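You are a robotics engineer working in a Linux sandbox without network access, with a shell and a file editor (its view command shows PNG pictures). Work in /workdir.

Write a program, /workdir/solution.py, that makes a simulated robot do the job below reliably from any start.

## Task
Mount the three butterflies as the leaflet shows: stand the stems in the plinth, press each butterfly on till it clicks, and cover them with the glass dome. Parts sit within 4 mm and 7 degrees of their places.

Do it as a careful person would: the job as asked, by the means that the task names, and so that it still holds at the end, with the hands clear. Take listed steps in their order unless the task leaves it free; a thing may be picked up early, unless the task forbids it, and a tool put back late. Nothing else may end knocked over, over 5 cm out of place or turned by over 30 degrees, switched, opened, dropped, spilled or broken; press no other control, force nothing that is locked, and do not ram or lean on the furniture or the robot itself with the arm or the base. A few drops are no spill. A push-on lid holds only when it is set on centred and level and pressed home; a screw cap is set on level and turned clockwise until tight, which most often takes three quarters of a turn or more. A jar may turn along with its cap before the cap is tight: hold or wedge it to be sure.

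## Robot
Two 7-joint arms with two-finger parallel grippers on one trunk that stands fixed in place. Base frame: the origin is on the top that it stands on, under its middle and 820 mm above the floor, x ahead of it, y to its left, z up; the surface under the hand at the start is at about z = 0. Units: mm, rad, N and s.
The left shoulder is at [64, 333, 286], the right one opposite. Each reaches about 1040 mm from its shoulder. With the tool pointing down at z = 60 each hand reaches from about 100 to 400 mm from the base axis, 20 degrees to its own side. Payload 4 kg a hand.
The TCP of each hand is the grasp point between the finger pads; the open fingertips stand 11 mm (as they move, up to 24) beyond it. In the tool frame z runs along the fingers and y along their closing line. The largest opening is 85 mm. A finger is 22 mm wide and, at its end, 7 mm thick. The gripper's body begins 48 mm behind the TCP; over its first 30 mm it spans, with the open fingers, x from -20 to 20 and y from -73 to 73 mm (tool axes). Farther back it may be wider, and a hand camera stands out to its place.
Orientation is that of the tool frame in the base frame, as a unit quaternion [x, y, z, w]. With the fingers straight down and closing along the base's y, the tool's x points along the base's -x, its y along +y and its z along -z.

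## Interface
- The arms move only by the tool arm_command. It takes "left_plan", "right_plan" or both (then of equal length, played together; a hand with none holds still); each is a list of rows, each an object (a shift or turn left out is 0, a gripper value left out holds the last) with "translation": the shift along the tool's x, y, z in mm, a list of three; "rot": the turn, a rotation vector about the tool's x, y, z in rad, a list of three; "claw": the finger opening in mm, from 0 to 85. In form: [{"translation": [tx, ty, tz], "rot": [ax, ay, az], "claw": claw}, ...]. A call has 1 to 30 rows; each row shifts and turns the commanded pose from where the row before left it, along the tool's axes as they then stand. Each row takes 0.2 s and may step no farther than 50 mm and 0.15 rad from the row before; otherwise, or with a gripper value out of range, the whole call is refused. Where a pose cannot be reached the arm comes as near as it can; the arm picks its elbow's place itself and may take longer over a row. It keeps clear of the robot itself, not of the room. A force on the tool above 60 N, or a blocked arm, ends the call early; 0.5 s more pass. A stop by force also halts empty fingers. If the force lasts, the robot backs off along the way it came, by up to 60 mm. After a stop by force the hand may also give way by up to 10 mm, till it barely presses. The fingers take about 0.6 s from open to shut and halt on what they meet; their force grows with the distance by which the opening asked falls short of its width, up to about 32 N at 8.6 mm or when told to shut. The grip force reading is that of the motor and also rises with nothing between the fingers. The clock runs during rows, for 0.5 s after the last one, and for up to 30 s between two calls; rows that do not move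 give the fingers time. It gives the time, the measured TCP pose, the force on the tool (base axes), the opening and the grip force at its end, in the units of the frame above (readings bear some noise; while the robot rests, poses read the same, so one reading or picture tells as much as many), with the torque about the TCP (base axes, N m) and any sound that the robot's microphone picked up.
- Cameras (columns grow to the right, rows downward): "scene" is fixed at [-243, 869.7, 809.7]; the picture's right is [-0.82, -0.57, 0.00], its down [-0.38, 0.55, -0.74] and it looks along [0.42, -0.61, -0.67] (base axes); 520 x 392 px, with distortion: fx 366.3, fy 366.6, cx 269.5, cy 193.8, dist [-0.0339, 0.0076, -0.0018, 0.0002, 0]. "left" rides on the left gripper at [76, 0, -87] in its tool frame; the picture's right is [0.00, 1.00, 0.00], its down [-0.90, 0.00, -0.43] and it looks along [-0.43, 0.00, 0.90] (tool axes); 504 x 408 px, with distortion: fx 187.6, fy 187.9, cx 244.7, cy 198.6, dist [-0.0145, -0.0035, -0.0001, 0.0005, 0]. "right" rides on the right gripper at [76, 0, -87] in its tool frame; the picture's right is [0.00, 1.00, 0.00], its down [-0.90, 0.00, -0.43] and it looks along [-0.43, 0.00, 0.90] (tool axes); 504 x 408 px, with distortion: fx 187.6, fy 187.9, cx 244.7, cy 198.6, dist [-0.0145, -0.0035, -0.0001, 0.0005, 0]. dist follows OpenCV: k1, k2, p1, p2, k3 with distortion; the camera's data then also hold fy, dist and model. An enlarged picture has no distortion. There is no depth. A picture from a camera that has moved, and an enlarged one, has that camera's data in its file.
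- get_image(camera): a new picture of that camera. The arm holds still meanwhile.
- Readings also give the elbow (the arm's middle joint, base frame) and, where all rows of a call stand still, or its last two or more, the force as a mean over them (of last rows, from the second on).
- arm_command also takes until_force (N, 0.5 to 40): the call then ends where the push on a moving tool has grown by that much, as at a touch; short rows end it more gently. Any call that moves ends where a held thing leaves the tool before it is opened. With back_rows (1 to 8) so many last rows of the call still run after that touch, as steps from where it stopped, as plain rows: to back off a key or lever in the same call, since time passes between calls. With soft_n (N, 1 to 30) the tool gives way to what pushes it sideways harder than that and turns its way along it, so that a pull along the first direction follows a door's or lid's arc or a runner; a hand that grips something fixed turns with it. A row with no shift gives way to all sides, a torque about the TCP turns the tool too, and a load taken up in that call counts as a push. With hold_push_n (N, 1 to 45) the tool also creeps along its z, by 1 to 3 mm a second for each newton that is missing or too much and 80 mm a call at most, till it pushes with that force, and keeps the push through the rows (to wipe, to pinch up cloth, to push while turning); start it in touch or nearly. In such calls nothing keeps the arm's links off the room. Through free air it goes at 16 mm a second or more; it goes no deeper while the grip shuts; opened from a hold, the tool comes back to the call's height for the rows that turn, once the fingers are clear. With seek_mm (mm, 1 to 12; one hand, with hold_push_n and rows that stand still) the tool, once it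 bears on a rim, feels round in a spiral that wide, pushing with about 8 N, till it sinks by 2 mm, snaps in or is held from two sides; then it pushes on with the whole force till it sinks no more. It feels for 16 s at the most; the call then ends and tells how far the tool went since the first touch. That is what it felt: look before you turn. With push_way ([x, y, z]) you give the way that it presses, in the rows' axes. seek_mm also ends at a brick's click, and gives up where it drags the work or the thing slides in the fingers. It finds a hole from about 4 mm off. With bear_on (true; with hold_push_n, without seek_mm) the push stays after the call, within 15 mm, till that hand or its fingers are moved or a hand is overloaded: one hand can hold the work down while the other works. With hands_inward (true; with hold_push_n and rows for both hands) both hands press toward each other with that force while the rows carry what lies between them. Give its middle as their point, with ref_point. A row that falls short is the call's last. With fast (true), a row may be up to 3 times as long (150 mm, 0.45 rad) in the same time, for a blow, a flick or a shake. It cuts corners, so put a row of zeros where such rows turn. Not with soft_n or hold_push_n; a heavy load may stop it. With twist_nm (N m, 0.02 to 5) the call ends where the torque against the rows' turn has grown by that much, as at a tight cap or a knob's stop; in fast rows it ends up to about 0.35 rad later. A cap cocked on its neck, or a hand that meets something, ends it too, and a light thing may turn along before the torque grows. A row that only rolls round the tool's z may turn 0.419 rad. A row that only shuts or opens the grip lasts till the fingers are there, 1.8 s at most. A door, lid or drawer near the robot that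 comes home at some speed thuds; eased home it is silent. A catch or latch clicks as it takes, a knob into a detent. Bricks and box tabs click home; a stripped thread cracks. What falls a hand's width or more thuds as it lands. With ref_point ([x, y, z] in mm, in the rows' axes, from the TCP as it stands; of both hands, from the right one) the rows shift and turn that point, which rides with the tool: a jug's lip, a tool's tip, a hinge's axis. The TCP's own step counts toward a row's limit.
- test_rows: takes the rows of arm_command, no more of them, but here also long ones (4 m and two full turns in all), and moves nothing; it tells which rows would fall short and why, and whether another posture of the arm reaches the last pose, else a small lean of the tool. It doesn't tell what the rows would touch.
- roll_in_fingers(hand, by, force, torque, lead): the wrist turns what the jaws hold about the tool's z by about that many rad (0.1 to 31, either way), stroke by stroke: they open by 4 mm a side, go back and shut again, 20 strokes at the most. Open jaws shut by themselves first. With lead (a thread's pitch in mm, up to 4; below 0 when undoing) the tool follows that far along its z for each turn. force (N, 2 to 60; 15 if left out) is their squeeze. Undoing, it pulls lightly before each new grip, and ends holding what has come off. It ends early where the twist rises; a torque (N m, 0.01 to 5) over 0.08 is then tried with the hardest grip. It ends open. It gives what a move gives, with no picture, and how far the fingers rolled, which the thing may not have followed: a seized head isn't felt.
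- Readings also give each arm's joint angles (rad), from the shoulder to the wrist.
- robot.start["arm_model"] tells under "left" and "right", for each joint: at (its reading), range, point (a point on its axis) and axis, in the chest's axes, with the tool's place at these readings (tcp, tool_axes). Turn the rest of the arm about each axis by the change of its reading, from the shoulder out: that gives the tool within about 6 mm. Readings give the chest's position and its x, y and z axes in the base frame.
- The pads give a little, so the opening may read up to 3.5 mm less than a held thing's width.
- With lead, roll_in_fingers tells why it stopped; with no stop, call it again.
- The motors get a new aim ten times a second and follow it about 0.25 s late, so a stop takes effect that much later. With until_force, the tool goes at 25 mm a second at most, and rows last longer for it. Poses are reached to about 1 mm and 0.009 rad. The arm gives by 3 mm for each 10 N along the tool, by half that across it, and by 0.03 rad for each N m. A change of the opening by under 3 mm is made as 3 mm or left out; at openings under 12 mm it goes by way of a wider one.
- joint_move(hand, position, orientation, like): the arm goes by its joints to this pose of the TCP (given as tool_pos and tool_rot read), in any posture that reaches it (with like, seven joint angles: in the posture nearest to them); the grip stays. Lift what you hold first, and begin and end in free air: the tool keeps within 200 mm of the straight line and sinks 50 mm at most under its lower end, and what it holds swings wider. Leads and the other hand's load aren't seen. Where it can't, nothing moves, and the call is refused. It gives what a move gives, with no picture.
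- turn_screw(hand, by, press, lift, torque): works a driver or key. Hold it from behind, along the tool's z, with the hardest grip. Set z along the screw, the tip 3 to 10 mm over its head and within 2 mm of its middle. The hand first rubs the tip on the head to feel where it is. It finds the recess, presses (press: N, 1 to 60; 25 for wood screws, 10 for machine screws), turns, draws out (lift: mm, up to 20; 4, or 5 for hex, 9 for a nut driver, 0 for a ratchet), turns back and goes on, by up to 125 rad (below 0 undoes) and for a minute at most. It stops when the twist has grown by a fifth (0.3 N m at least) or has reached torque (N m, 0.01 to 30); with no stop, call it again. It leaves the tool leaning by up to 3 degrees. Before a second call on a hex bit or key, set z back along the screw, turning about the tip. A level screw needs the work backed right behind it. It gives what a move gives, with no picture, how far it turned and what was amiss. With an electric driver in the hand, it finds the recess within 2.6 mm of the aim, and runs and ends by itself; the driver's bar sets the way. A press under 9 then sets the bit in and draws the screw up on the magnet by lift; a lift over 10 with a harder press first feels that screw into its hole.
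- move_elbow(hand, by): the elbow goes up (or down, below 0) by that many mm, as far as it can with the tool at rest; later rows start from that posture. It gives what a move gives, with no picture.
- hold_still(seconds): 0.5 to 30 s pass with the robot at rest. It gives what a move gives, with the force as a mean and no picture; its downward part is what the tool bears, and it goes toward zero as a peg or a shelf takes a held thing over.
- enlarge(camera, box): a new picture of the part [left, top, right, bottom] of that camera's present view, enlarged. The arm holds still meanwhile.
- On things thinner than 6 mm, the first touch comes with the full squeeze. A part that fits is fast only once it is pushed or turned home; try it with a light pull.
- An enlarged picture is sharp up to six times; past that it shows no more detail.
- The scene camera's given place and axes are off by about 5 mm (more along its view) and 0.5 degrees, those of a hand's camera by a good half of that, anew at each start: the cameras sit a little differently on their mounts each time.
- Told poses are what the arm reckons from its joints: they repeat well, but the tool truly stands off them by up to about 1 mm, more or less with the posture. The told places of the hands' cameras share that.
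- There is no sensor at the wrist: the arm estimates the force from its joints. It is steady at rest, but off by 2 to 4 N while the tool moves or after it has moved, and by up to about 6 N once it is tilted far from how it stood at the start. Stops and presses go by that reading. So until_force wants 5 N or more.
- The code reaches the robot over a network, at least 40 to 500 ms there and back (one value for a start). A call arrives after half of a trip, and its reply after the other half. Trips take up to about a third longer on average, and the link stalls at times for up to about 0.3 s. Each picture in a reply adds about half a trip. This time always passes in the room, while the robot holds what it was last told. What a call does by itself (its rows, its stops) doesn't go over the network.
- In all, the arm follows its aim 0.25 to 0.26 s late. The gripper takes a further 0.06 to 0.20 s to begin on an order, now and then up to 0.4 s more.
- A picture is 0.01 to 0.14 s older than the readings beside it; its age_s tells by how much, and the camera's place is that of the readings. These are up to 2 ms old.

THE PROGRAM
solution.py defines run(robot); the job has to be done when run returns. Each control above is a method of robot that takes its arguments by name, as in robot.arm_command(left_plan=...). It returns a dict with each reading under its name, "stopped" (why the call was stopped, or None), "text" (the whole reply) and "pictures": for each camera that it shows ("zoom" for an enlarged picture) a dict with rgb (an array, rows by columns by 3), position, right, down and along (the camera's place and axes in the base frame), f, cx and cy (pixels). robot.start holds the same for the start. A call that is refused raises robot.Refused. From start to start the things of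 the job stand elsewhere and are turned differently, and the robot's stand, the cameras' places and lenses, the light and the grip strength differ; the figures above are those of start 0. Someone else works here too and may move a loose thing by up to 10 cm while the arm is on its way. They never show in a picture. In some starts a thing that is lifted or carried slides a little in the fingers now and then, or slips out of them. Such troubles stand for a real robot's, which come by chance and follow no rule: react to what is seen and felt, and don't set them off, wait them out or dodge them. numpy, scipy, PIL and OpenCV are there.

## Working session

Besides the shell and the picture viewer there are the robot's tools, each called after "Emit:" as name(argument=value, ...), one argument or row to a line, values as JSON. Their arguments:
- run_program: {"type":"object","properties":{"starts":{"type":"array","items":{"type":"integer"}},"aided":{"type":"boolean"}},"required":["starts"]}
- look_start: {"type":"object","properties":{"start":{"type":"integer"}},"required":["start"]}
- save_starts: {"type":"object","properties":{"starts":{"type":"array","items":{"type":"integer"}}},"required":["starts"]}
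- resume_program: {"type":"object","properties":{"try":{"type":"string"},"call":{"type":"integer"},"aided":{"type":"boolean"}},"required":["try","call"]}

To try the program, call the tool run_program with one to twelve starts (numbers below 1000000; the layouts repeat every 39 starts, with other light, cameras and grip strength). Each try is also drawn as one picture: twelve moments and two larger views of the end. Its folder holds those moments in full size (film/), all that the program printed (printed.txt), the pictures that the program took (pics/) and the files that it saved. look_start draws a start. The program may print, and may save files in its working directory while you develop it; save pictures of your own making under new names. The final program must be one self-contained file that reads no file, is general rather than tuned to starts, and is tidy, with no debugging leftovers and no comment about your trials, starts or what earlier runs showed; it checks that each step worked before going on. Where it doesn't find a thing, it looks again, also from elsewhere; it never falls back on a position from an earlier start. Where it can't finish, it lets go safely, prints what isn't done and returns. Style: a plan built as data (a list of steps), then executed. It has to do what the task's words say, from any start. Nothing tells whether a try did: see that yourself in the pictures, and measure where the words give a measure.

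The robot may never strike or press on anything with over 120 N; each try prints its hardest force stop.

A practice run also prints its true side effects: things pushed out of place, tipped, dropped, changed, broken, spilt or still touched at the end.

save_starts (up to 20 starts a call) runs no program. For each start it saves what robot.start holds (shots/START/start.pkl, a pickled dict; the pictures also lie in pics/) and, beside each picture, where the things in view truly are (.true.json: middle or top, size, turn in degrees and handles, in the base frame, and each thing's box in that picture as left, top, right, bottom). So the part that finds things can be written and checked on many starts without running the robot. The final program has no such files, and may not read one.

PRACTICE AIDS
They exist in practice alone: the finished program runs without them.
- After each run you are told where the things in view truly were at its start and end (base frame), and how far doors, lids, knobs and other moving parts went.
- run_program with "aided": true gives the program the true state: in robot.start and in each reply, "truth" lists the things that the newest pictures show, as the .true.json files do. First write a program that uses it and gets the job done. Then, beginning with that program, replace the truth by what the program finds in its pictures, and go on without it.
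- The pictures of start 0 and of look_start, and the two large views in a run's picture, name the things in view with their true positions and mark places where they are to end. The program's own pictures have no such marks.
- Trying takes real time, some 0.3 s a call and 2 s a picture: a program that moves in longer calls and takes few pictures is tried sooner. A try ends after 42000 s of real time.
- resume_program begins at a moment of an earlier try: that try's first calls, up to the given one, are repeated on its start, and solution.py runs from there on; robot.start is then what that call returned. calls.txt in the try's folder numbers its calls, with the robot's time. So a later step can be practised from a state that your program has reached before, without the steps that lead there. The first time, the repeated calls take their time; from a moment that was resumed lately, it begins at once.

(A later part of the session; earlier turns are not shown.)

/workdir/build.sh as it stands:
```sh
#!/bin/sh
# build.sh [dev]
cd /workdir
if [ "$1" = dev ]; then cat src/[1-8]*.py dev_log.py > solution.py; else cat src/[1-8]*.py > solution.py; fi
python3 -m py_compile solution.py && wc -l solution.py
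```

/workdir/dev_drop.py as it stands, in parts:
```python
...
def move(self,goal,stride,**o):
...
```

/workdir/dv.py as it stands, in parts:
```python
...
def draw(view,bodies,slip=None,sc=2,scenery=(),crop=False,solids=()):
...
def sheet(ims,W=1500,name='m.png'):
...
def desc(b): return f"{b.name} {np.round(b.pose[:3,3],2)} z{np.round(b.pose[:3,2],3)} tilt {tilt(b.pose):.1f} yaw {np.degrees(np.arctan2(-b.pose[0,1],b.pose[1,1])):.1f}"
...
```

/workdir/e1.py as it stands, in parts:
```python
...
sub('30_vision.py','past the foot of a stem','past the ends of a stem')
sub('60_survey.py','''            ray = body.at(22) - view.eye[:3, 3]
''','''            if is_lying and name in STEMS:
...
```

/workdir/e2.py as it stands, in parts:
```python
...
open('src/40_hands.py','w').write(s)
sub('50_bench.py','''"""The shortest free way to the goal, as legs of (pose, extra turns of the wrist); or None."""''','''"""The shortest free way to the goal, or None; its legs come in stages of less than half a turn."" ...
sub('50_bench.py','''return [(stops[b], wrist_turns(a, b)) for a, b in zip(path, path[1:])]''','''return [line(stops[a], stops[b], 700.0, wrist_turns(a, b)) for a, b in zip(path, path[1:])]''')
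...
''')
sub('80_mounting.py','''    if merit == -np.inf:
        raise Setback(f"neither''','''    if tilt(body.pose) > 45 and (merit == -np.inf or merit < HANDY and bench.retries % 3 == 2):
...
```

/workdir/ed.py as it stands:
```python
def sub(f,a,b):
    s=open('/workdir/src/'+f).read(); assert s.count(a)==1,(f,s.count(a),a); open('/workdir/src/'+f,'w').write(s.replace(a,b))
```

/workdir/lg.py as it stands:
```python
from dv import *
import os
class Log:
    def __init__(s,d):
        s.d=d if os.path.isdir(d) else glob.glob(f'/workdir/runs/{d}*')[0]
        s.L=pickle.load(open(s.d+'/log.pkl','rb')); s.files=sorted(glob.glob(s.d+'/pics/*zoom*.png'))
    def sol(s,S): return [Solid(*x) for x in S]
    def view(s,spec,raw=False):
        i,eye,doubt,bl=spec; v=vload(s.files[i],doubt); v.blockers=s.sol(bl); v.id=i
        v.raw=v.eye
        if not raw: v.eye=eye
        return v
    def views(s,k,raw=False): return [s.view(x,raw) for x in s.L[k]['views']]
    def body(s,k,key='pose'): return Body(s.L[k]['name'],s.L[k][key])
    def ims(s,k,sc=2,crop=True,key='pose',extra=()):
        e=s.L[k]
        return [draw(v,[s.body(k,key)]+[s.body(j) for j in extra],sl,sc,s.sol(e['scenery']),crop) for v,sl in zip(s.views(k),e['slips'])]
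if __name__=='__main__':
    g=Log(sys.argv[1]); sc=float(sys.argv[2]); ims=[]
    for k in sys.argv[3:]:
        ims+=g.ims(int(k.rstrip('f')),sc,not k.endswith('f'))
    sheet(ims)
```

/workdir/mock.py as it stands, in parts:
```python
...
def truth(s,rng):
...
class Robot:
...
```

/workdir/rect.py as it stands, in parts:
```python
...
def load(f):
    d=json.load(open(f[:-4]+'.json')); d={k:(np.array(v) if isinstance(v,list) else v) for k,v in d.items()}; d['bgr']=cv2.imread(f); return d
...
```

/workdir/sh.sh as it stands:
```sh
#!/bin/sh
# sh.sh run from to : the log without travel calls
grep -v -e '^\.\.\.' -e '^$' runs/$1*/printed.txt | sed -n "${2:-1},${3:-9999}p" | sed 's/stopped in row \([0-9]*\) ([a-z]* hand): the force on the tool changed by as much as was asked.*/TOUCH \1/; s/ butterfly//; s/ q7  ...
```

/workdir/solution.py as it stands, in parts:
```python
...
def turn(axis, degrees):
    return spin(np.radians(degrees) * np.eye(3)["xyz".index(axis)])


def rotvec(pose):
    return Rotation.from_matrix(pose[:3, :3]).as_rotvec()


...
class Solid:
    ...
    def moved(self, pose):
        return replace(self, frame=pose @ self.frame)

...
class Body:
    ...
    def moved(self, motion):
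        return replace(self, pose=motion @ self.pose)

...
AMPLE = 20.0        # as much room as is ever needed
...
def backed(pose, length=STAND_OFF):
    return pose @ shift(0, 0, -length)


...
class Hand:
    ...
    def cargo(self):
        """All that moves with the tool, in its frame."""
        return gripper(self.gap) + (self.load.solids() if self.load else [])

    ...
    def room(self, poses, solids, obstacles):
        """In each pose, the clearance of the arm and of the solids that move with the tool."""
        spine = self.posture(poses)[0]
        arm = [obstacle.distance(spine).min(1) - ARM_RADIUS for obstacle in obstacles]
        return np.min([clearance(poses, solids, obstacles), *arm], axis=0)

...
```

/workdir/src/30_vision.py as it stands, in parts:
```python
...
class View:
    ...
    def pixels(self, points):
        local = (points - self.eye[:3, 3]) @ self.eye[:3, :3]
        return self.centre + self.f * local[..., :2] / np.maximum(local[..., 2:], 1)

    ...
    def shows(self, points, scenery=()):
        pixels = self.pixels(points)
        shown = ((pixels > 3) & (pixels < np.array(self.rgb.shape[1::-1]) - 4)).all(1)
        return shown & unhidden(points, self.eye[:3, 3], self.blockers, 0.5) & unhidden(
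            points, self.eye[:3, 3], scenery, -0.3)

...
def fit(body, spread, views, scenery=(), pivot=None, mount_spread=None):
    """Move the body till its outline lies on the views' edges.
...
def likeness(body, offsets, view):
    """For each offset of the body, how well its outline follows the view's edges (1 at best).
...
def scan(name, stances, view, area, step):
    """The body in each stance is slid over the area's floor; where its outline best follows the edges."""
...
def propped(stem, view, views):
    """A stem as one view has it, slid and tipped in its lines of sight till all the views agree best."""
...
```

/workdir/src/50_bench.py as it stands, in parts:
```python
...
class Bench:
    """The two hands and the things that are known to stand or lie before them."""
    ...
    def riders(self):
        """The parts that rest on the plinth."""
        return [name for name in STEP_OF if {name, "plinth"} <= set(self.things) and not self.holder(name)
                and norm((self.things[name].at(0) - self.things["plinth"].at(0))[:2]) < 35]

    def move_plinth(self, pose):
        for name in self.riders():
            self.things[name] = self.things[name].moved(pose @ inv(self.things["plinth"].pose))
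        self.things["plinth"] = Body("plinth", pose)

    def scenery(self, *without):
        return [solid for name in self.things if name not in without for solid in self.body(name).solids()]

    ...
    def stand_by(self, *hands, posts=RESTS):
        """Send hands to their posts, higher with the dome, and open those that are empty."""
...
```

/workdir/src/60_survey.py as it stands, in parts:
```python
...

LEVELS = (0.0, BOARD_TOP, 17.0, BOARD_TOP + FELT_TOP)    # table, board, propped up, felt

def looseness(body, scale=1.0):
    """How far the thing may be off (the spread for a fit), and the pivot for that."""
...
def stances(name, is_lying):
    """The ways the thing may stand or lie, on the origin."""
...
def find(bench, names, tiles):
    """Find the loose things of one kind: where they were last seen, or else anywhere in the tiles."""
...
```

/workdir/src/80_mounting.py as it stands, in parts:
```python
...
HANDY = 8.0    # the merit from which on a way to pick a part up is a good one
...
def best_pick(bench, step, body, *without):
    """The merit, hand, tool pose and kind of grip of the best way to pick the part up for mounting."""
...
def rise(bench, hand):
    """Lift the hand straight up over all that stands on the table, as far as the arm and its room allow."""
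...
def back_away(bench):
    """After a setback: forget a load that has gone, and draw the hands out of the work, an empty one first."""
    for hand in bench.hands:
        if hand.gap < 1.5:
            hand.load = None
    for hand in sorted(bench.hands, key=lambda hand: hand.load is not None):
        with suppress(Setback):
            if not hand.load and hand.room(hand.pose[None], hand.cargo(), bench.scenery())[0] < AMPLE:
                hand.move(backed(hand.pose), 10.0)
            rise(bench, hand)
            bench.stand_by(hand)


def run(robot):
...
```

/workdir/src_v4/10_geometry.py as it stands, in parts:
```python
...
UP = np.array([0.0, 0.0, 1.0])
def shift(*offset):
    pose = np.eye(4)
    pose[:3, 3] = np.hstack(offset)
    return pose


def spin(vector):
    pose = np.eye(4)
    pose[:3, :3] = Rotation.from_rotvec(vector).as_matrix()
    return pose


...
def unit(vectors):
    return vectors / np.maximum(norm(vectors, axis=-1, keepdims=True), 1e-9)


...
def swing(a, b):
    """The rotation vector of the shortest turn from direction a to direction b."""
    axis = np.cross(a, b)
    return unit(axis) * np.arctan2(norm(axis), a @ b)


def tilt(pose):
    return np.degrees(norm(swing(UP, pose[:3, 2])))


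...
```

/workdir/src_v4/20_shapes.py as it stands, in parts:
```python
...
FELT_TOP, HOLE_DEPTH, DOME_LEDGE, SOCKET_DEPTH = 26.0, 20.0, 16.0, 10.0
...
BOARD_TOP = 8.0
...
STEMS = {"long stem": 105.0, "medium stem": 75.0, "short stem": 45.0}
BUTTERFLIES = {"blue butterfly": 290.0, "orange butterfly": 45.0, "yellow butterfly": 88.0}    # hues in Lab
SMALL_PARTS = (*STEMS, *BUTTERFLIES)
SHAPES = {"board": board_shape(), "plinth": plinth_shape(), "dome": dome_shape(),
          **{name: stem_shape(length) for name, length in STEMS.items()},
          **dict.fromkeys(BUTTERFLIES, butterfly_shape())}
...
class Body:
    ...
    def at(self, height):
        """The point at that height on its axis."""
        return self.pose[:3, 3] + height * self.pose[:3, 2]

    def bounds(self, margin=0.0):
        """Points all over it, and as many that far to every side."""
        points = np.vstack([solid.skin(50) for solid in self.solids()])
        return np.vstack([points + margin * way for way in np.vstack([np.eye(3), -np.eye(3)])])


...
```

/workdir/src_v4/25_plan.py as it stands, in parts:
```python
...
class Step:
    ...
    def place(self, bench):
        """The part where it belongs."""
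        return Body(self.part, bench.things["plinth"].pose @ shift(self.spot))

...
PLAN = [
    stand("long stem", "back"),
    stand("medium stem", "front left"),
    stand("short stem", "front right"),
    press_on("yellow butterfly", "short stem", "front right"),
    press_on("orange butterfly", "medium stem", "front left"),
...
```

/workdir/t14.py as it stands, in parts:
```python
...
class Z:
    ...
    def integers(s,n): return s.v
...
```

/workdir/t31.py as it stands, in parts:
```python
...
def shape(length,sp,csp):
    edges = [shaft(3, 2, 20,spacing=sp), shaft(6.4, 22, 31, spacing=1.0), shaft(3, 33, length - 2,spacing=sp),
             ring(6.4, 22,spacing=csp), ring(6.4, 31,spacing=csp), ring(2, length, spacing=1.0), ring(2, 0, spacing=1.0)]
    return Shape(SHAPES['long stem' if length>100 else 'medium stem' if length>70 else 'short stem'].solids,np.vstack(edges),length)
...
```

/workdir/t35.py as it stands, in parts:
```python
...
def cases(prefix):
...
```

```bash
cd /workdir && cat > t38.py <<'E'
"""offline search on scattered parts"""
from lg import *
import dv
class FB(Bench):
    def __init__(s): s.things={}; s.doubts=1; s.hands=[]
for d in sorted(glob.glob('/workdir/runs/029*'))[int(sys.argv[1])::2]:
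    g=Log(d); C,T=pickle.load(open(d+'/cases.pkl','rb')); b=FB(); t0=time.process_time()
    tr={n:next(t for k,t in T.items() if all(w in k for w in n.split())) for n in SMALL_PARTS}; res={}
    for c in C:
        b.things.update({n:Body(n,p) for n,p in c['things'].items()}); b.doubts=c['doubts']
        tiles=[(g.view(v),a) for v,a in c['tiles']]; h=len(tiles)//2
        dv.close_ups=lambda bench,body:[max((v for v,_ in part),key=lambda v:v.shows(body.bounds()).mean()+v.f/1e5) for part in (tiles[:h],tiles[h:])]
        dv.check_on=lambda *a:None
        for names in (BUTTERFLIES,STEMS): find(b,names,tiles)
        for n in SMALL_PARTS:
            if n in b.things and n not in res: res[n]=c['doubts']
    print(d[-7:],f'{time.process_time()-t0:.0f}s',len(C))
    for n in SMALL_PARTS: print('   ',n,tr[n]['centre'],tr[n]['tilt'],f"found {res[n]} err {norm(b.things[n].at(SHAPES[n].length/2)-tr[n]['centre']):.1f} tilt {tilt(b.things[n].pose):.0f}" if n in res else 'MISSING',flush=True)
    pickle.dump({n:x.pose for n,x in b.things.items()},open(d+'/found.pkl','wb'))
E
export OMP_NUM_THREADS=1 OPENBLAS_NUM_THREADS=1; python3 t38.py 0 > o1.txt 2>&1 & python3 t38.py 1 > o2.txt 2>&1; wait; cat o1.txt o2.txt
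```

```text
start42 114s 3
    long stem [322.0, -250.0, 27.0] 71 found 1 err 1.4 tilt 70
    medium stem [238.0, -188.0, 29.0] 120 found 1 err 1.0 tilt 121
    short stem [265.0, -266.0, 57.0] 0 found 1 err 0.8 tilt 0
    blue butterfly [279.0, -347.0, 56.0] 0 found 1 err 0.7 tilt 1
    orange butterfly [284.0, -386.0, 30.0] 0 found 1 err 1.4 tilt 1
    yellow butterfly [253.0, -329.0, 56.0] 0 found 1 err 0.4 tilt 0
start57 167s 3
    long stem [302.0, -290.0, 87.0] 0 found 1 err 1.1 tilt 0
    medium stem [261.0, -235.0, 46.0] 0 found 1 err 1.0 tilt 0
    short stem [222.0, -169.0, 31.0] 0 found 1 err 1.2 tilt 1
    blue butterfly [214.0, -371.0, 18.0] 93 found 1 err 1.4 tilt 93
    orange butterfly [203.0, -363.0, 13.0] 97 found 3 err 1.3 tilt 98
    yellow butterfly [333.0, -341.0, 23.0] 126 found 2 err 2.3 tilt 126
start60 166s 3
    long stem [300.0, -252.0, 37.0] 99 found 1 err 2.4 tilt 96
    medium stem [268.0, -274.0, 72.0] 0 found 1 err 0.9 tilt 0
    short stem [207.0, -250.0, 15.0] 90 found 1 err 2.0 tilt 92
    blue butterfly [345.0, -304.0, 23.0] 127 found 2 err 4.2 tilt 126
    orange butterfly [315.0, -398.0, 14.0] 90 found 1 err 0.4 tilt 91
    yellow butterfly [203.0, -333.0, 21.0] 119 found 2 err 1.4 tilt 120
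start51 280s 3
    long stem [463.0, -327.0, 7.0] 95 found 1 err 3.1 tilt 94
    medium stem [454.0, -221.0, 6.0] 95 MISSING
    short stem [296.0, -236.0, 31.0] 0 found 1 err 1.4 tilt 0
    blue butterfly [275.0, -386.0, 13.0] 97 found 1 err 2.0 tilt 98
    orange butterfly [364.0, -384.0, 14.0] 92 found 1 err 1.6 tilt 93
    yellow butterfly [330.0, -395.0, 13.0] 97 found 1 err 1.4 tilt 100
start58 203s 3
    long stem [309.0, -228.0, 61.0] 0 found 1 err 0.5 tilt 0
    medium stem [224.0, -258.0, 26.0] 65 found 1 err 1.9 tilt 65
    short stem [347.0, -197.0, 31.0] 0 found 1 err 1.0 tilt 1
    blue butterfly [255.0, -399.0, 30.0] 0 found 1 err 1.4 tilt 1
    orange butterfly [271.0, -363.0, 46.0] 0 found 3 err 7.4 tilt 1
    yellow butterfly [250.0, -310.0, 39.0] 97 found 1 err 1.5 tilt 98
start62 84s 3
    long stem [371.0, -131.0, 26.0] 107 found 1 err 1.5 tilt 108
    medium stem [303.0, -218.0, 72.0] 0 found 1 err 1.2 tilt 0
    short stem [315.0, -184.0, 31.0] 0 found 1 err 1.7 tilt 1
    blue butterfly [332.0, -266.0, 56.0] 0 found 1 err 1.4 tilt 1
    orange butterfly [330.0, -356.0, 30.0] 0 found 1 err 1.3 tilt 1
    yellow butterfly [277.0, -329.0, 13.0] 97 found 1 err 2.3 tilt 98
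```

```bash
cd /workdir && cat > t39.py <<'E'
from lg import *
g=Log('029_start51'); C,T=pickle.load(open(g.d+'/cases.pkl','rb'))
t=T['medium brass stem']; c=np.array(t['centre']); ims=[]
for cs in C:
    tiles=[(g.view(v),a) for v,a in cs['tiles']]
    for v,a in tiles:
        if not v.shows(c[None])[0] or not ((a.min(0)<c)&(c<a.max(0)))[:2].all(): continue
        u=v.pixels(c).astype(int); im=np.pad(cv2.imread(g.files[v.id]),((60,60),(60,60),(0,0)))[u[1]:u[1]+120,u[0]:u[0]+120]; ims.append(cv2.resize(im,None,fx=2,fy=2))
        P=scan('medium stem',stances('medium stem',True),v,a,1.6)[:12]
        print(v.id,' '.join(f"{likeness(b,np.zeros((1,3)),v)[0]:.2f}{'*' if norm(np.cross(b.at(b.shape.length/2)-c,unit(c-v.eye[:3,3])))<20 else ''}" for b in P))
sheet(ims)
E
python3 t39.py
```

```text
73 0.40 0.35 0.34 0.33 0.33* 0.31 0.28 0.28 0.29 0.28 0.27 0.27
74 0.31 0.30* 0.29 0.26 0.27 0.27 0.25 0.23 0.24 0.23 0.24 0.23
75 0.47 0.39* 0.38 0.32 0.31 0.31 0.31 0.30 0.29 0.29 0.29 0.28
76 0.40* 0.31 0.31 0.30 0.29 0.25 0.26 0.25 0.25 0.25 0.24 0.24
86 0.44 0.36* 0.33 0.31 0.31 0.30 0.29 0.29 0.29 0.29 0.28 0.28
90 0.46 0.42* 0.30 0.28 0.28 0.25 0.26 0.27 0.27 0.26 0.26 0.25
102 0.34* 0.33 0.29 0.27 0.26 0.25 0.24 0.24 0.24 0.25 0.24 0.23
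106 0.39 0.35 0.31 0.30 0.30 0.29 0.28 0.27 0.28 0.27 0.26 0.26*
```

View /workdir/m.png

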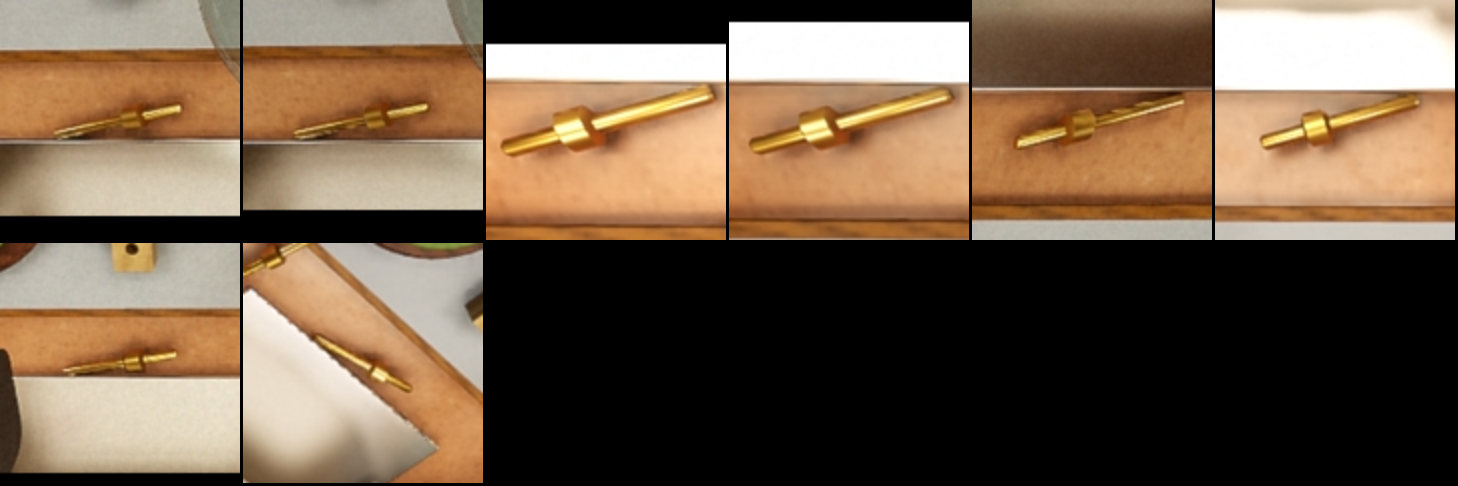

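```bash
cd /workdir && cat > t39.py <<'E'
from lg import *
g=Log('029_start51'); C,T=pickle.load(open(g.d+'/cases.pkl','rb'))
t=T['medium brass stem']; c=np.array(t['centre']); ims=[]
for cs in C[:2]:
    tiles=[(g.view(v),a) for v,a in cs['tiles']]; views=[v for v,_ in tiles]
    for v,a in tiles:
        if not v.shows(c[None])[0] or not ((a.min(0)<c)&(c<a.max(0)))[:2].all(): continue
        for b in scan('medium stem',stances('medium stem',True),v,a,1.6)[:5]:
            if norm(np.cross(b.at(b.shape.length/2)-c,unit(c-v.eye[:3,3])))<20:
                for x in (b,propped(b,v,views)):
                    sp,pv=looseness(x,2.); F=fit(x,sp,views,(),pv)
                    print(v.id,desc(x)[12:],'->',desc(F.body)[12:],round(F.quality,2))
E
python3 t39.py
```

```text
73 [ 444.33 -185.14   10.56] z[ 0.17 -0.98  0.  ] tilt 90.0 yaw -80.0 -> [ 443.57 -186.78    9.91] z[ 0.27 -0.96 -0.1 ] tilt 95.6 yaw -74.4 0.48
73 [ 445.21 -186.79    8.86] z[ 0.2  -0.98 -0.07] tilt 93.8 yaw -78.7 -> [ 443.62 -186.76    9.79] z[ 0.27 -0.96 -0.1 ] tilt 95.7 yaw -74.4 0.48
74 [ 444.64 -186.34   10.56] z[ 0.17 -0.98  0.  ] tilt 90.0 yaw -80.0 -> [ 444.37 -186.56    9.35] z[ 0.24 -0.97 -0.07] tilt 93.8 yaw -76.1 0.49
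74 [ 446.3  -187.42    6.28] z[ 0.15 -0.99  0.07] tilt 86.2 yaw -81.3 -> [ 443.62 -186.8     9.75] z[ 0.27 -0.96 -0.09] tilt 95.4 yaw -74.4 0.48
75 [ 447.53 -188.34   10.56] z[ 0.17 -0.98  0.  ] tilt 90.0 yaw -80.0 -> [ 444.44 -186.57    9.38] z[ 0.23 -0.97 -0.06] tilt 93.7 yaw -76.3 0.49
75 [ 447.45 -186.81    8.9 ] z[ 0.18 -0.98 -0.04] tilt 92.0 yaw -79.8 -> [ 443.64 -186.78    9.78] z[ 0.27 -0.96 -0.1 ] tilt 95.5 yaw -74.4 0.48
76 [ 447.84 -187.94   10.56] z[ 0.17 -0.98  0.  ] tilt 90.0 yaw -80.0 -> [ 443.58 -186.77    9.89] z[ 0.27 -0.96 -0.1 ] tilt 95.8 yaw -74.2 0.48
76 [ 447.76 -186.41    8.91] z[ 0.18 -0.98 -0.04] tilt 92.0 yaw -79.8 -> [ 444.49 -186.44    8.93] z[ 0.24 -0.97 -0.07] tilt 94.1 yaw -76.1 0.5
86 [ 445.56 -184.32   10.67] z[ 0.17 -0.98  0.  ] tilt 90.0 yaw -80.0 -> [ 444.2 -186.    11.1] z[ 0.24 -0.96 -0.11] tilt 96.5 yaw -75.8 0.49
86 [ 445.75 -185.81    8.07] z[ 0.17 -0.98  0.  ] tilt 90.0 yaw -80.0 -> [ 444.76 -185.78   10.35] z[ 0.23 -0.97 -0.08] tilt 94.7 yaw -76.7 0.51
90 [ 445.56 -187.52   10.67] z[ 0.17 -0.98  0.  ] tilt 90.0 yaw -80.0 -> [ 443.03 -186.68   10.97] z[ 0.29 -0.95 -0.09] tilt 95.3 yaw -72.9 0.46
90 [ 446.09 -186.76    7.82] z[ 0.17 -0.98  0.  ] tilt 90.0 yaw -80.0 -> [ 444.54 -185.75   10.41] z[ 0.23 -0.97 -0.09] tilt 95.2 yaw -76.4 0.52
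```

```bash
cd /workdir && cat > t39.py <<'E'
from lg import *
g=Log('029_start51'); C,T=pickle.load(open(g.d+'/cases.pkl','rb'))
tiles=[(g.view(v),a) for v,a in C[0]['tiles']]; views=[v for v,_ in tiles][1:3]
z=unit(np.array([.27,-.96,-.1])); b=Body('medium stem',shift(443.6,-186.8,9.8)@spin(swing(UP,z)))
sp,pv=looseness(b,1.); F=fit(b,sp,views,(),pv); print(desc(F.body),F.shares,F.slips)
sheet([draw(v,[F.body],s,sc,(),True) for v,s,sc in zip(views,F.slips,(8,6))])
E
python3 t39.py
```

```text
medium stem [ 443.63 -186.72    9.47] z[ 0.27 -0.96 -0.08] tilt 94.7 yaw -90.6 [0.45 0.58] [[0.52 0.91 0.24 0.   0.   0.  ]
 [0.52 0.76 0.56 0.   0.   0.  ]]
```

View /workdir/m.png

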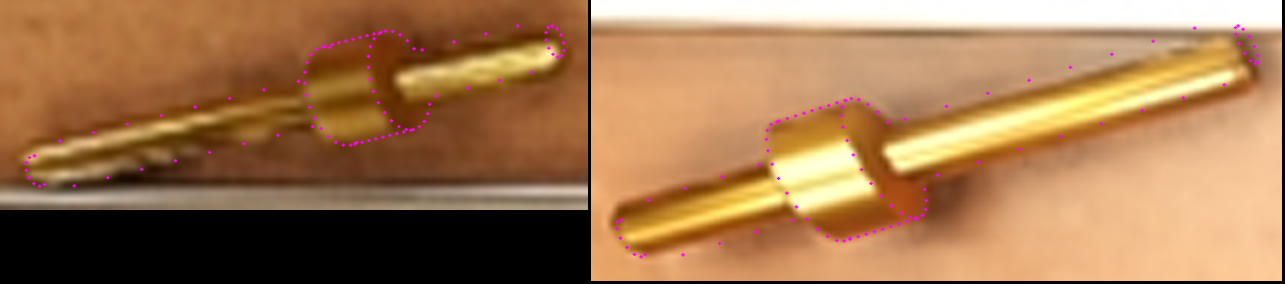

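```bash
cd /workdir && python3 - <<'E'
from ed import sub
sub('60_survey.py','LEVELS = (0.0, BOARD_TOP, 17.0, BOARD_TOP + FELT_TOP)    # table, board, propped up, felt','LEVELS = (0.0, BOARD_TOP, 17.0, 24.5, BOARD_TOP + FELT_TOP)    # table, board, propped up, rack or ledge, felt')
E
./sh.sh 026_start75 118 260 | grep -E '^F.* (find|take) long' | grep -E 'q 0.[5-9]' | cut -c1-170
cat > t40.py <<'E'
from mock import *
for d in sorted(glob.glob('/workdir/runs/029*'))[int(sys.argv[1])::2]:
    k=int(d.split('start')[1]); P=pickle.load(open(d+'/found.pkl','rb'))
    for i,step in enumerate(PLAN[:6]):
        if step.part not in P: continue
        R=Robot(k%39); b=Bench(R); R.bench=b; b.things=truth(k%39,None)
        for s in PLAN[:i]: b.things[s.part]=s.place(b)
        x=b.things[step.part]=Body(step.part,P[step.part])
        m,h,pose,gr=best_pick(b,step,x); m2=best_pick(b,step,x,'dome')[0] if m<HANDY else m
        print(k,step.part,x.at(0),round(tilt(x.pose)),f'{m:.0f} {m2:.0f}',h.side,gr.width,flush=True)
E
export OMP_NUM_THREADS=1 OPENBLAS_NUM_THREADS=1; python3 t40.py 0 > o1.txt 2>&1 & python3 t40.py 1 > o2.txt 2>&1; wait; cat o1.txt o2.txt
```

```text
F152 find long stem [ 331.2 -312.7 19.5] tilt 100.3 yaw 39.7 q 0.62 sh [0.46 0.53 0.76 0.74] seen [1. 1. 1. 1.] pics [50, 51, 52, 53] moved 3.3 err [ 0.1 0.2 -0.9] tilt 9
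F153 find long stem [ 264.7 -495.6 14.6] tilt 89.6 yaw -0.6 q 0.50 sh [0.52 0. 0.48 0. ] seen [0.92 0. 0.93 0. ] pics [50, 51, 52, 53] moved 8.6 err [ -53.8 -216.1 3.9] t
F154 find long stem [ 264.6 -494.9 16. ] tilt 90.0 yaw -0.6 q 0.50 sh [0.51 0. 0.48 0. ] seen [0.93 0. 0.93 0. ] pics [50, 51, 52, 53] moved 6.1 err [ -53.9 -215.5 5. ] t
F167 find long stem [ 331.5 -313. 20.6] tilt 102.6 yaw 40.6 q 0.62 sh [0.5 0.57 0.7 0.68] seen [0.99 0.99 1. 1. ] pics [50, 51, 52, 53] moved 3.5 err [-0.7 0.5 -1.8] tilt
F178 find long stem [ 331.3 -312.6 18.8] tilt 99.6 yaw 39.1 q 0.75 sh [0.69 0.81] seen [1. 1.] pics [66, 67] moved 0.5 err [ 0.5 -0. -0.9] tilt 99
F181 take long stem [ 330.9 -312.4 20.3] tilt 99.6 yaw 39.3 q 0.76 sh [0.75 0.77] seen [1. 1.] pics [70, 71] moved 1.6 err [0. 0.3 0.5] tilt 99
F182 take long stem [ 325.6 -106.4 236. ] tilt 35.0 yaw -119.6 q 0.67 sh [0.58 0.75] seen [0.77 0.87] pics [72, 73] moved 0.9 err [-0.4 0.5 1. ] tilt 36
42 long stem [ 348.6 -208.5   10.3] 70 11 11 left 6.0
42 medium stem [ 222.4 -215.9   47.2] 121 12 12 right 12.6
42 short stem [ 264.4 -266.    33.9] 0 17 17 left 6.0
42 yellow butterfly [ 253.  -328.8   33.7] 0 -inf -inf left 4.8
42 orange butterfly [ 283.3 -385.3    7.2] 1 17 17 right 4.8
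42 blue butterfly [ 278.5 -345.8   33.8] 1 -inf -inf left 4.8
57 long stem [ 302.7 -290.9   34.4] 0 21 21 left 6.0
57 medium stem [ 261.7 -235.8    9. ] 0 22 22 left 6.0
57 short stem [ 222.4 -169.9    8.5] 1 19 19 left 6.0
57 yellow butterfly [ 324.5 -325.5   37.5] 126 3 3 right 12.6
57 orange butterfly [ 219.7 -348.3   16.5] 98 -2 -2 left 12.6
57 blue butterfly [ 229.3 -355.7   19. ] 93 -8 -8 right 12.6
60 long stem [ 301.4 -303.8   44.4] 96 17 17 left 12.6
60 medium stem [ 267.8 -274.6   33.8] 0 22 22 left 6.0
60 short stem [ 207.8 -227.8   13.9] 92 10 10 left 12.6
60 yellow butterfly [ 222.3 -336.4   30.8] 120 -4 -4 left 12.6
60 orange butterfly [ 303.3 -379.8   14.3] 91 9 9 right 12.6
60 blue butterfly [ 327.8 -296.8   39.7] 126 11 11 right 12.6
51 long stem [ 411.4 -318.1   13.5] 94 8 8 left 12.6
51 short stem [ 295.7 -236.8    9.6] 0 20 20 left 6.0
51 yellow butterfly [ 313.5 -380.5   18.1] 100 -10 -10 right 12.6
51 orange butterfly [ 356.7 -363.3   16.6] 93 -3 -3 right 12.6
51 blue butterfly [ 274.4 -364.9   18. ] 98 -4 -4 left 12.6
58 long stem [ 309.4 -227.8    8.4] 0 22 22 left 6.0
58 medium stem [ 201.3 -235.4    9.3] 65 7 7 left 12.6
58 short stem [ 347.7 -196.5    8.8] 1 20 20 left 6.0
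58 yellow butterfly [ 259.4 -330.2   41.7] 98 -30 -30 left 44.0
58 orange butterfly [ 273.2 -366.8   18.1] 1 16 16 right 4.8
58 blue butterfly [ 256.  -398.8    8.3] 1 19 19 left 4.8
62 long stem [ 369.8 -180.5   40.8] 108 17 17 right 12.6
62 medium stem [ 303.3 -217.1   33.6] 0 22 22 left 6.0
62 short stem [ 315.2 -182.5    7.4] 1 21 21 left 6.0
62 yellow butterfly [ 278.  -306.1   14.1] 98 -34 -34 left 44.0
62 orange butterfly [ 329.9 -356.1    6.7] 1 14 14 left 4.8
62 blue butterfly [ 331.  -266.    32.8] 1 -inf -inf left 4.8
```

```bash
cd /workdir && ./sh.sh 026_start67 358 392 | cut -c1-175; ./sh.sh 026_start67 393 500 | grep -E 'yellow|fit_held|snap' | cut -c1-175
```

```text
F200 glance dome [319.3 -58.8 8.4] tilt 0.2 yaw -0.4 q 0.71 sh [0.71] seen [0.69] pics [130] moved 0.6 err [ 0.4 -0.5 -0.1] tilt 0
 #334 l rows 5 [326.3, -148.7, 167.6] F[0.2, 0.7, 0.3] gap 85.1 el 12 
 #335 l rows 5 [361.0, -204.6, 135.1] F[0.2, 1.3, 0.6] gap 85.1 el 16 
F201 glance dome [319.1 -57.6 8.1] tilt 0.3 yaw 0.1 q 0.90 sh [0.9] seen [0.67] pics [132] moved 0.9 err [ 0.3 0.9 -0.4] tilt 0
 #338 l rows 5 [333.3, -132.1, 192.6] F[-0.3, 0.1, -0.8] gap 85.1 el 11 
 #339 l rows 5 [305.2, -61.1, 248.5] F[0.6, 1.3, -1.1] gap 85.1 el 3 
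 #340 l rows 8 [286.2, -58.3, 243.5] F[-0.2, 1.4, -0.7] gap 85.1 el 6 
 #341 l rows 8 [268.2, -57.6, 236.6] F[0.4, 1.1, -0.5] gap 85.1 el 12 
 #342 l rows 8 [248.7, -55.1, 231.0] F[0.2, 0.7, -0.3] gap 85.1 el 16 
 #343 l rows 8 [229.5, -53.5, 224.7] F[1.4, 1.4, -0.8] gap 85.1 el 21 
 #344 l rows 8 [210.8, -52.2, 218.6] F[0.3, 1.0, 0.2] gap 85.1 el 25 
F202 register plinth [ 275.2 -306.5 8.3] tilt 0.0 yaw 2.6 q 0.78 sh [0.73 0.82 0.8 ] seen [0.76 0.72 0.66] pics [131, 133, 134] moved 0.3 err [ 0.2 -0.5 0.3] tilt 0
F203 gauge medium stem [ 265.4 -289. 14.5] tilt 3.7 yaw 2.6 q 0.72 sh [0.71 0.79 0.66] seen [0.84 0.88 0.92] pics [131, 133, 134] moved 0.2 err [ 0. -0.9 -0. ] tilt 4
F204 fit_held orange [ 259.8 -288.3 102.7] tilt 3.4 yaw -177.2 q 0.76 sh [0.78 0.74 0.74] seen [0.95 0.71 0.88] pics [131, 133, 134] moved 0.1 err [ 0.5 -0.1 -0.3] tilt 3
 #347 r rows 2 [255.6, -281.3, 156.7] F[-0.4, -0.8, -0.2] gap 3.8 el 26 
 #348 r rows 1 [255.6, -281.7, 157.0] F[-0.3, -0.7, 0.1] gap 3.8 el 25 
 #349 r rows 1 [255.5, -280.7, 157.8] F[0.8, 0.1, -1.8] gap 3.8 el 26 
 #350 r rows 1 [255.4, -281.4, 157.9] F[0.5, -0.4, -1.1] gap 3.8 el 26 
 #351 r rows 1 [255.4, -281.2, 156.7] F[0.3, -0.2, -1.6] gap 3.8 el 27 
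 #352 r rows 9 uf7 [255.7, -281.5, 144.4] F[0.1, -1.8, -0.1] gap 3.8 el 34 TOUCH 9
 #353 r rows 3 [264.3, -281.8, 144.8] F[-0.6, -1.4, 0.1] gap 3.8 el 43 
 #354 r rows 1 [262.5, -281.5, 144.8] F[0.3, -2.3, 0.5] gap 3.8 el 43 
 #355 r rows 1 [262.7, -281.6, 144.8] F[0.1, -2.1, 0.6] gap 3.8 el 43 
 #356 r rows 2 [262.7, -281.6, 144.7] F[0.0, -2.3, 0.5] gap 3.8 el 43 
 #357 r rows 1 [263.4, -281.7, 144.6] F[-0.3, -3.3, 1.9] gap 14.1 el 43 
 #358 r rows 5 [263.1, -269.0, 193.4] F[0.6, 0.1, 0.1] gap 14.1 el 18 
F205 register plinth [ 275.2 -306.4 8.3] tilt 0.0 yaw 0.3 q 0.78 sh [0.79 0.77] seen [0.72 0.62] pics [135, 136] moved 0.1 err [ 0.2 -0.4 0.3] tilt 0
F206 review orange [ 265.3 -288.3 79. ] tilt 0.3 yaw -177.4 q 0.76 sh [0.77 0.75] seen [1. 0.94] pics [135, 136] moved 1.4 err [ 0.3 -0.2 0. ] tilt 0
F207 review yellow [ 264.8 -325.1 49.3] tilt 0.6 yaw 6.5 q 0.70 sh [0.79 0.58] seen [1. 0.67] pics [135, 136] moved 0.3 err [-0.2 0.1 0.3] tilt 0
F208 review short stem [ 264.8 -325. 15. ] tilt 0.4 yaw 0.3 q 0.86 sh [0.87 0.84] seen [0.58 0.16] pics [135, 136] moved 0.7 err [-0.3 0.1 0.5] tilt 0
F209 review medium stem [ 265.1 -288.2 14.7] tilt 0.3 yaw 0.3 q 0.79 sh [0.83 0.75] seen [0.69 0.71] pics [135, 136] moved 0.7 err [ 0.3 -0. 0.2] tilt 0
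F210 review long stem [ 296. -306.1 14.5] tilt 0.3 yaw 0.3 q 0.76 sh [0.79 0.72] seen [0.85 0.92] pics [135, 136] moved 0.4 err [-0.1 -0.8 -0. ] tilt 0
Setback: the yellow does not sit right
 #361 l rows 3 [210.2, -52.3, 242.5] F[0.8, 0.7, -0.7] gap 85.1 el 21 
 #362 l rows 9 [239.6, 25.8, 268.0] F[-0.2, -0.2, -0.6] gap 85.1 el 5 
F230 review yellow [ 265. -325.2 49.1] tilt 0.2 yaw 6.6 q 0.74 sh [0.81 0.68] seen [0.69 1. ] pics [143, 144] moved 0.4 err [ 0. -0.3 0.1] tilt 0
F237 take yellow [ 264.5 -324.4 49.3] tilt 0.5 yaw 6.9 q 0.78 sh [0.73 0.79] seen [0.34 1. ] pics [154, 155] moved 0.8 err [-0.5 0.4 0.3] tilt 0
F244 fit_held yellow [ 265.4 -324.9 48.9] tilt 0.2 yaw 6.5 q 0.62 sh [0.68 0.71 0.51] seen [0.57 0.64 0.86] pics [158, 161, 162] moved 0.4 err [ 0.4 0.2 -0.1] tilt 0
F247 review yellow [ 265.5 -324.4 49. ] tilt 0.4 yaw 1.7 q 0.74 sh [0.77 0.71] seen [1. 1.] pics [163, 164] moved 0.4 err [ 0.5 -0.3 -0. ] tilt 0
F258 fit_held blue [ 295.8 -305.6 130. ] tilt 1.3 yaw 2.1 q 0.68 sh [0.74 0.77 0.52] seen [0.62 0.61 0.6 ] pics [170, 172, 173] moved 1.7 err [-0.2 -0.1 -0.1] tilt 1
```

```bash
cd /workdir && cat > t41.py <<'E'
from lg import *
for d in sorted(glob.glob('/workdir/runs/'+sys.argv[1]+'*')):
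    g=Log(d); out=[]
    for e in g.L:
        if e['tag'][0]=='register':
            y=np.degrees(np.arctan2(e['pose'][1,0],e['pose'][0,0])); t=e['truth']
            out.append(f"{y:.1f}{'g' if e['tag'][1]=='gauge' else ''}"+(f"({t['yaw']+90:.0f})" if t and t['yaw']!=-90 else ''))
    print(d[-7:],' '.join(out))
E
python3 t41.py 026; ./sh.sh 026_start67 280 345 | grep -E 'yellow|register|snap|TOUCH' | cut -c1-175
```

```text
start63 0.0g 0.0 0.1g -0.1 -0.1g -1.0 -1.2 -1.0g -1.2g -1.9 -1.1g -0.1 0.1g 0.6 0.6g 0.6g 0.4
start64 0.1g -0.2 0.0g -0.3 -0.2 0.1g -0.0 -0.6g -1.3 -1.0g -0.6 -0.7g 0.8 0.1g 0.1g -0.2
start65 -0.2g -0.3 -0.4g -0.8 -0.7g -1.4 -1.3g -1.7 -1.5 -1.4g 0.1 -0.6g -0.4 -0.5g -1.4g -0.7
start66 0.1g 0.0 0.1g 0.2 0.1 0.3g 0.0 0.2g 0.5 0.6 0.5g 1.7 1.5g 2.3 1.8 1.3g 0.8g -0.3
start67 0.0g 0.2 0.1 0.5g 0.3g 0.3 0.3g -0.0 0.2g -0.2 1.7g 2.7g 2.6g 0.3 0.7 1.5g 1.0 1.6g 0.6 1.2g 0.8g 0.8
start68 -0.0g 0.2 0.3g 0.2 0.4 0.3g -1.1 -0.1g 0.0 0.4g 0.6 0.8g 0.2 -1.2g -1.4g -1.5
start69 0.0g -0.1g 0.1 0.2g 0.6 0.5g 1.3 1.0g -0.2 0.4g 0.6 0.1g -0.3 0.1g -0.1g -0.4
start73 
start74 -0.1g -0.3 -0.2g -0.6 -0.4g -1.2 -1.1 -1.0 -1.0 -1.1 -1.1 -1.0
start75 -0.2g -0.2 -0.1g 0.0 -0.1 -0.1 -0.1 -0.1 -0.1 0.4g -0.4 0.3g -0.3 -0.4g -0.7 -0.5g 1.0 1.1g 0.2g 0.4
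start76 -0.0g -0.1 -0.1 -0.1g -0.2g -0.4 -0.2g -1.6 -1.5g -1.5 -1.0g -0.8 -0.7g 0.3 -0.7g 0.2g 0.2
start77 -0.1g -0.1g 0.2 0.3g 0.4 0.5g 0.8 0.7g 0.5 0.8g 0.3 0.7g 0.1 -0.3g 0.8g 0.9
F170 register plinth [ 275.2 -306.2 8.1] tilt 0.0 yaw 0.2 q 0.75 sh [0.71 0.81 0.72] seen [0.67 0.67 0.65] pics [105, 108, 109] moved 0.4 err [ 0.2 -0.2 0.1] tilt 0
F172 fit_held yellow [ 264.8 -323.8 70.7] tilt 0.6 yaw -0.1 q 0.72 sh [0.72 0.74 0.69] seen [0.51 0.6 0.8 ] pics [105, 108, 109] moved 1.7 err [ 0.6 -0.7 -0.3] tilt 1
 #277 r rows 9 uf7 [264.6, -337.4, 92.4] F[-3.7, 0.1, 1.9] gap 5.1 el 9 TOUCH 9
 #280 r rows 1 [263.6, -336.7, 90.7] F[-2.6, -1.8, 12.0] gap 5.1 el 10 snap
F173 register plinth [ 275.4 -306.1 8.2] tilt 0.0 yaw -0.2 q 0.75 sh [0.79 0.71] seen [0.69 0.68] pics [110, 111] moved 0.2 err [ 0.4 -0.1 0.2] tilt 0
F174 review yellow [ 264.7 -324.9 49.1] tilt 0.4 yaw 0.5 q 0.78 sh [0.79 0.77] seen [1. 1.] pics [110, 111] moved 0.6 err [0.7 0.3 0.1] tilt 0
F185 register plinth [ 275.1 -306.6 8.1] tilt 0.0 yaw 1.7 q 0.65 sh [0.68 0.52 0.71] seen [0.62 0.37 0.6 ] pics [119, 121, 122] moved 0.6 err [ 0.1 -0.6 0.1] tilt 0
```

```bash
cd /workdir && ./sh.sh 026_start67 330 358 | cut -c1-175; python3 lg.py 026_start67 1 187f
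```

```text
 #310 l rows 3 [325.9, 88.9, 340.1] F[-1.1, 0.8, -0.7] gap 85.1 el 2 
 #311 l rows 6 [356.8, -77.0, 237.1] F[0.1, 0.0, 0.7] gap 85.1 el 10 
 #312 l rows 6 [386.3, -243.7, 136.4] F[-1.0, 0.4, -0.2] gap 85.1 el 2 
F184 glance dome [319.2 -57.9 8.3] tilt 0.4 yaw 0.1 q 0.87 sh [0.87] seen [0.69] pics [120] moved 0.6 err [ 0.2 0.7 -0.2] tilt 0
 #315 l rows 7 [345.2, -152.7, 191.6] F[0.7, 0.4, 0.0] gap 85.1 el 10 
 #316 l rows 7 [305.7, -60.6, 249.1] F[-0.8, 1.2, -0.8] gap 85.1 el 3 
 #317 l rows 2 [297.7, -97.7, 202.5] F[-0.3, 1.1, -0.3] gap 85.1 el 2 
F185 register plinth [ 275.1 -306.6 8.1] tilt 0.0 yaw 1.7 q 0.65 sh [0.68 0.52 0.71] seen [0.62 0.37 0.6 ] pics [119, 121, 122] moved 0.6 err [ 0.1 -0.6 0.1] tilt 0
F186 gauge medium stem [ 265.4 -289.2 14.5] tilt 5.5 yaw 1.5 q 0.77 sh [0.71 0.77 0.81] seen [0.83 0.84 0.9 ] pics [119, 121, 122] moved 1.1 err [-0. -0.5 -0.2] tilt 5
F187 fit_held orange [ 263. -288. 103.5] tilt 3.8 yaw 179.7 q 0.24 sh [0.16 0.33 0.25] seen [0.47 0.42 0.47] pics [119, 121, 122] moved 2.4 err [-1.9 0.6 24.4] tilt 5
F188 fit_held orange [ 264.9 -301.2 98.7] tilt 11.1 yaw 179.5 q 0.36 sh [0.23 0.45 0.44] seen [0.67 0.58 0.45] pics [119, 121, 122] moved 9.7 err [-0.4 -6.9 19.3] tilt 5
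F189 fit_held orange [ 264.8 -302.1 97.2] tilt 12.3 yaw 179.7 q 0.34 sh [0.25 0.4 0.4 ] seen [0.69 0.6 0.39] pics [119, 121, 122] moved 9.4 err [-0.5 -7.4 17.7] tilt 5
F190 fit_held orange [ 265.2 -300.5 93.8] tilt 8.8 yaw -179.3 q 0.30 sh [0.22 0.37 0.31] seen [0.74 0.7 0.54] pics [119, 121, 122] moved 9.2 err [-0. -7.1 14.5] tilt 5
F191 fit_held orange [ 264.7 -292.8 79.2] tilt 5.4 yaw 179.8 q 0.76 sh [0.85 0.63 0.76] seen [0.94 0.67 0.77] pics [119, 121, 122] moved 8.6 err [-0. -0.7 0.1] tilt 5
F192 fit_held orange [ 264.8 -292.8 79.2] tilt 5.3 yaw 179.7 q 0.76 sh [0.85 0.63 0.76] seen [0.94 0.67 0.78] pics [119, 121, 122] moved 4.2 err [-0.1 -0.7 0.1] tilt 5
 #320 r rows 3 [254.3, -270.6, 166.6] F[1.1, -1.6, -0.7] gap 3.8 el 36 
F193 glance plinth [ 275. -307.5 7.7] tilt 0.6 yaw -0.2 q 0.68 sh [0.68] seen [0.39] pics [123] moved 1.1 err [ 0.1 -1.5 -0.3] tilt 0
F194 glance dome [319.3 -58.6 8.5] tilt 0.2 yaw 0.9 q 0.69 sh [0.69] seen [0.68] pics [124] moved 0.5 err [ 0.4 -0.3 -0. ] tilt 0
 #323 l rows 5 [329.3, -148.5, 168.3] F[0.0, 0.3, 0.2] gap 85.1 el 12 
 #324 l rows 5 [359.5, -199.6, 134.7] F[0.2, 1.0, -0.2] gap 85.1 el 16 
F195 glance dome [319.2 -57.7 8.2] tilt 0.4 yaw 0.1 q 0.89 sh [0.89] seen [0.71] pics [126] moved 0.8 err [ 0.5 0.9 -0.3] tilt 0
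 #327 l rows 5 [326.2, -146.2, 169.2] F[0.6, -0.8, 0.8] gap 85.1 el 10 
 #328 l rows 5 [294.0, -94.3, 202.2] F[0.7, 0.0, -0.5] gap 85.1 el 2 
F196 register plinth [ 275.2 -306.7 8.2] tilt 0.0 yaw 2.7 q 0.70 sh [0.69 0.6 0.8 ] seen [0.68 0.43 0.58] pics [125, 127, 128] moved 0.2 err [ 0.2 -0.7 0.2] tilt 0
F197 gauge medium stem [ 265.4 -289.2 14.4] tilt 3.6 yaw 2.7 q 0.72 sh [0.72 0.75 0.7 ] seen [0.84 0.83 0.8 ] pics [125, 127, 128] moved 0.3 err [ 0.1 -1. -0.1] tilt 4
F198 fit_held orange [ 260.7 -283. 102.2] tilt 6.8 yaw -178.1 q 0.78 sh [0.8 0.84 0.69] seen [0.93 0.81 0.88] pics [125, 127, 128] moved 0.9 err [ 0.8 -0.3 0. ] tilt 7
 #331 r rows 3 [255.1, -280.8, 167.7] F[1.0, 1.6, 0.3] gap 3.8 el 19 
F199 glance plinth [ 275.2 -307.5 7.7] tilt 0.6 yaw -0.3 q 0.70 sh [0.7] seen [0.46] pics [129] moved 1.1 err [ 0.3 -1.6 -0.3] tilt 0
F200 glance dome [319.3 -58.8 8.4] tilt 0.2 yaw -0.4 q 0.71 sh [0.71] seen [0.69] pics [130] moved 0.6 err [ 0.4 -0.5 -0.1] tilt 0
```

View /workdir/m.png

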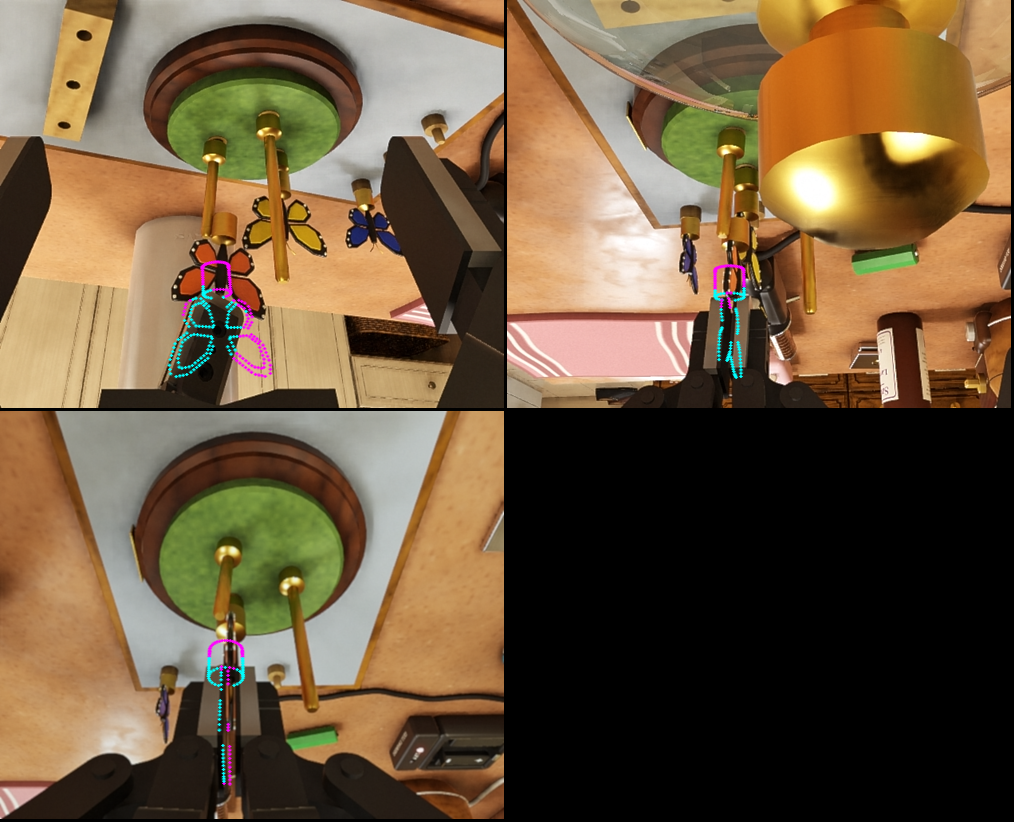

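```bash
cd /workdir && python3 - <<'E'
from ed import sub
sub('50_bench.py','''    def move_plinth(self, pose):
''','''    def move_plinth(self, pose):
        """What rests on it goes along.  Leaning stems make it seem turned a little, which is not believed."""
        if self.riders() and norm(rotvec(inv(pose) @ self.things["plinth"].pose)) < np.radians(3.5):
            pose = shift(pose[:3, 3] - self.things["plinth"].at(0)) @ self.things["plinth"].pose
''')
sub('80_mounting.py','''        with suppress(Setback):
            if not hand.load and hand.room(hand.pose[None], hand.cargo(), bench.scenery())[0] < AMPLE:
                hand.move(backed(hand.pose), 10.0)
            rise(bench, hand)
            bench.stand_by(hand)
''','''        with suppress(Setback):
            if not hand.load and hand.room(hand.pose[None], hand.cargo(), bench.scenery())[0] < AMPLE:
                hand.move(backed(hand.pose), 10.0)
            rise(bench, hand)
        with suppress(Setback):
            bench.stand_by(hand)
''')
E
cat > dev_moved.py <<'E'

# ---- dev: a thing is not where it was seen
_mount=mount
def mount(bench,step):
    if 'rng2' not in DEV:
        r=DEV['rng2']=np.random.default_rng(int(bench.hands[1].lens['rgb'].sum())%10**6); k=r.integers(7)
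        DEV['moved']=(PLAN[k].part,str(r.choice([PLAN[k].part,PLAN[k].part,'plinth','dome'])))
    if DEV['moved'][0]==step.part:
        r=DEV['rng2']; n=DEV['moved'][1]; DEV['moved']=(None,)
        m=shift(turn('z',r.uniform(0,360))[:3,0]*r.uniform(8,60)); print('MOVED',n,'before',step.part,m[:3,3])
        if n=='plinth': bench.move_plinth(m@bench.things[n].pose@turn('z',r.uniform(-15,15)))
        else: bench.things[n]=bench.things[n].moved(m)
    _mount(bench,step)
E
./build.sh dev && cat dev_drop.py dev_moved.py >> solution.py && echo "PATIENCE=9" >> solution.py && python3 -m py_compile solution.py
```

```text
1804 solution.py
```

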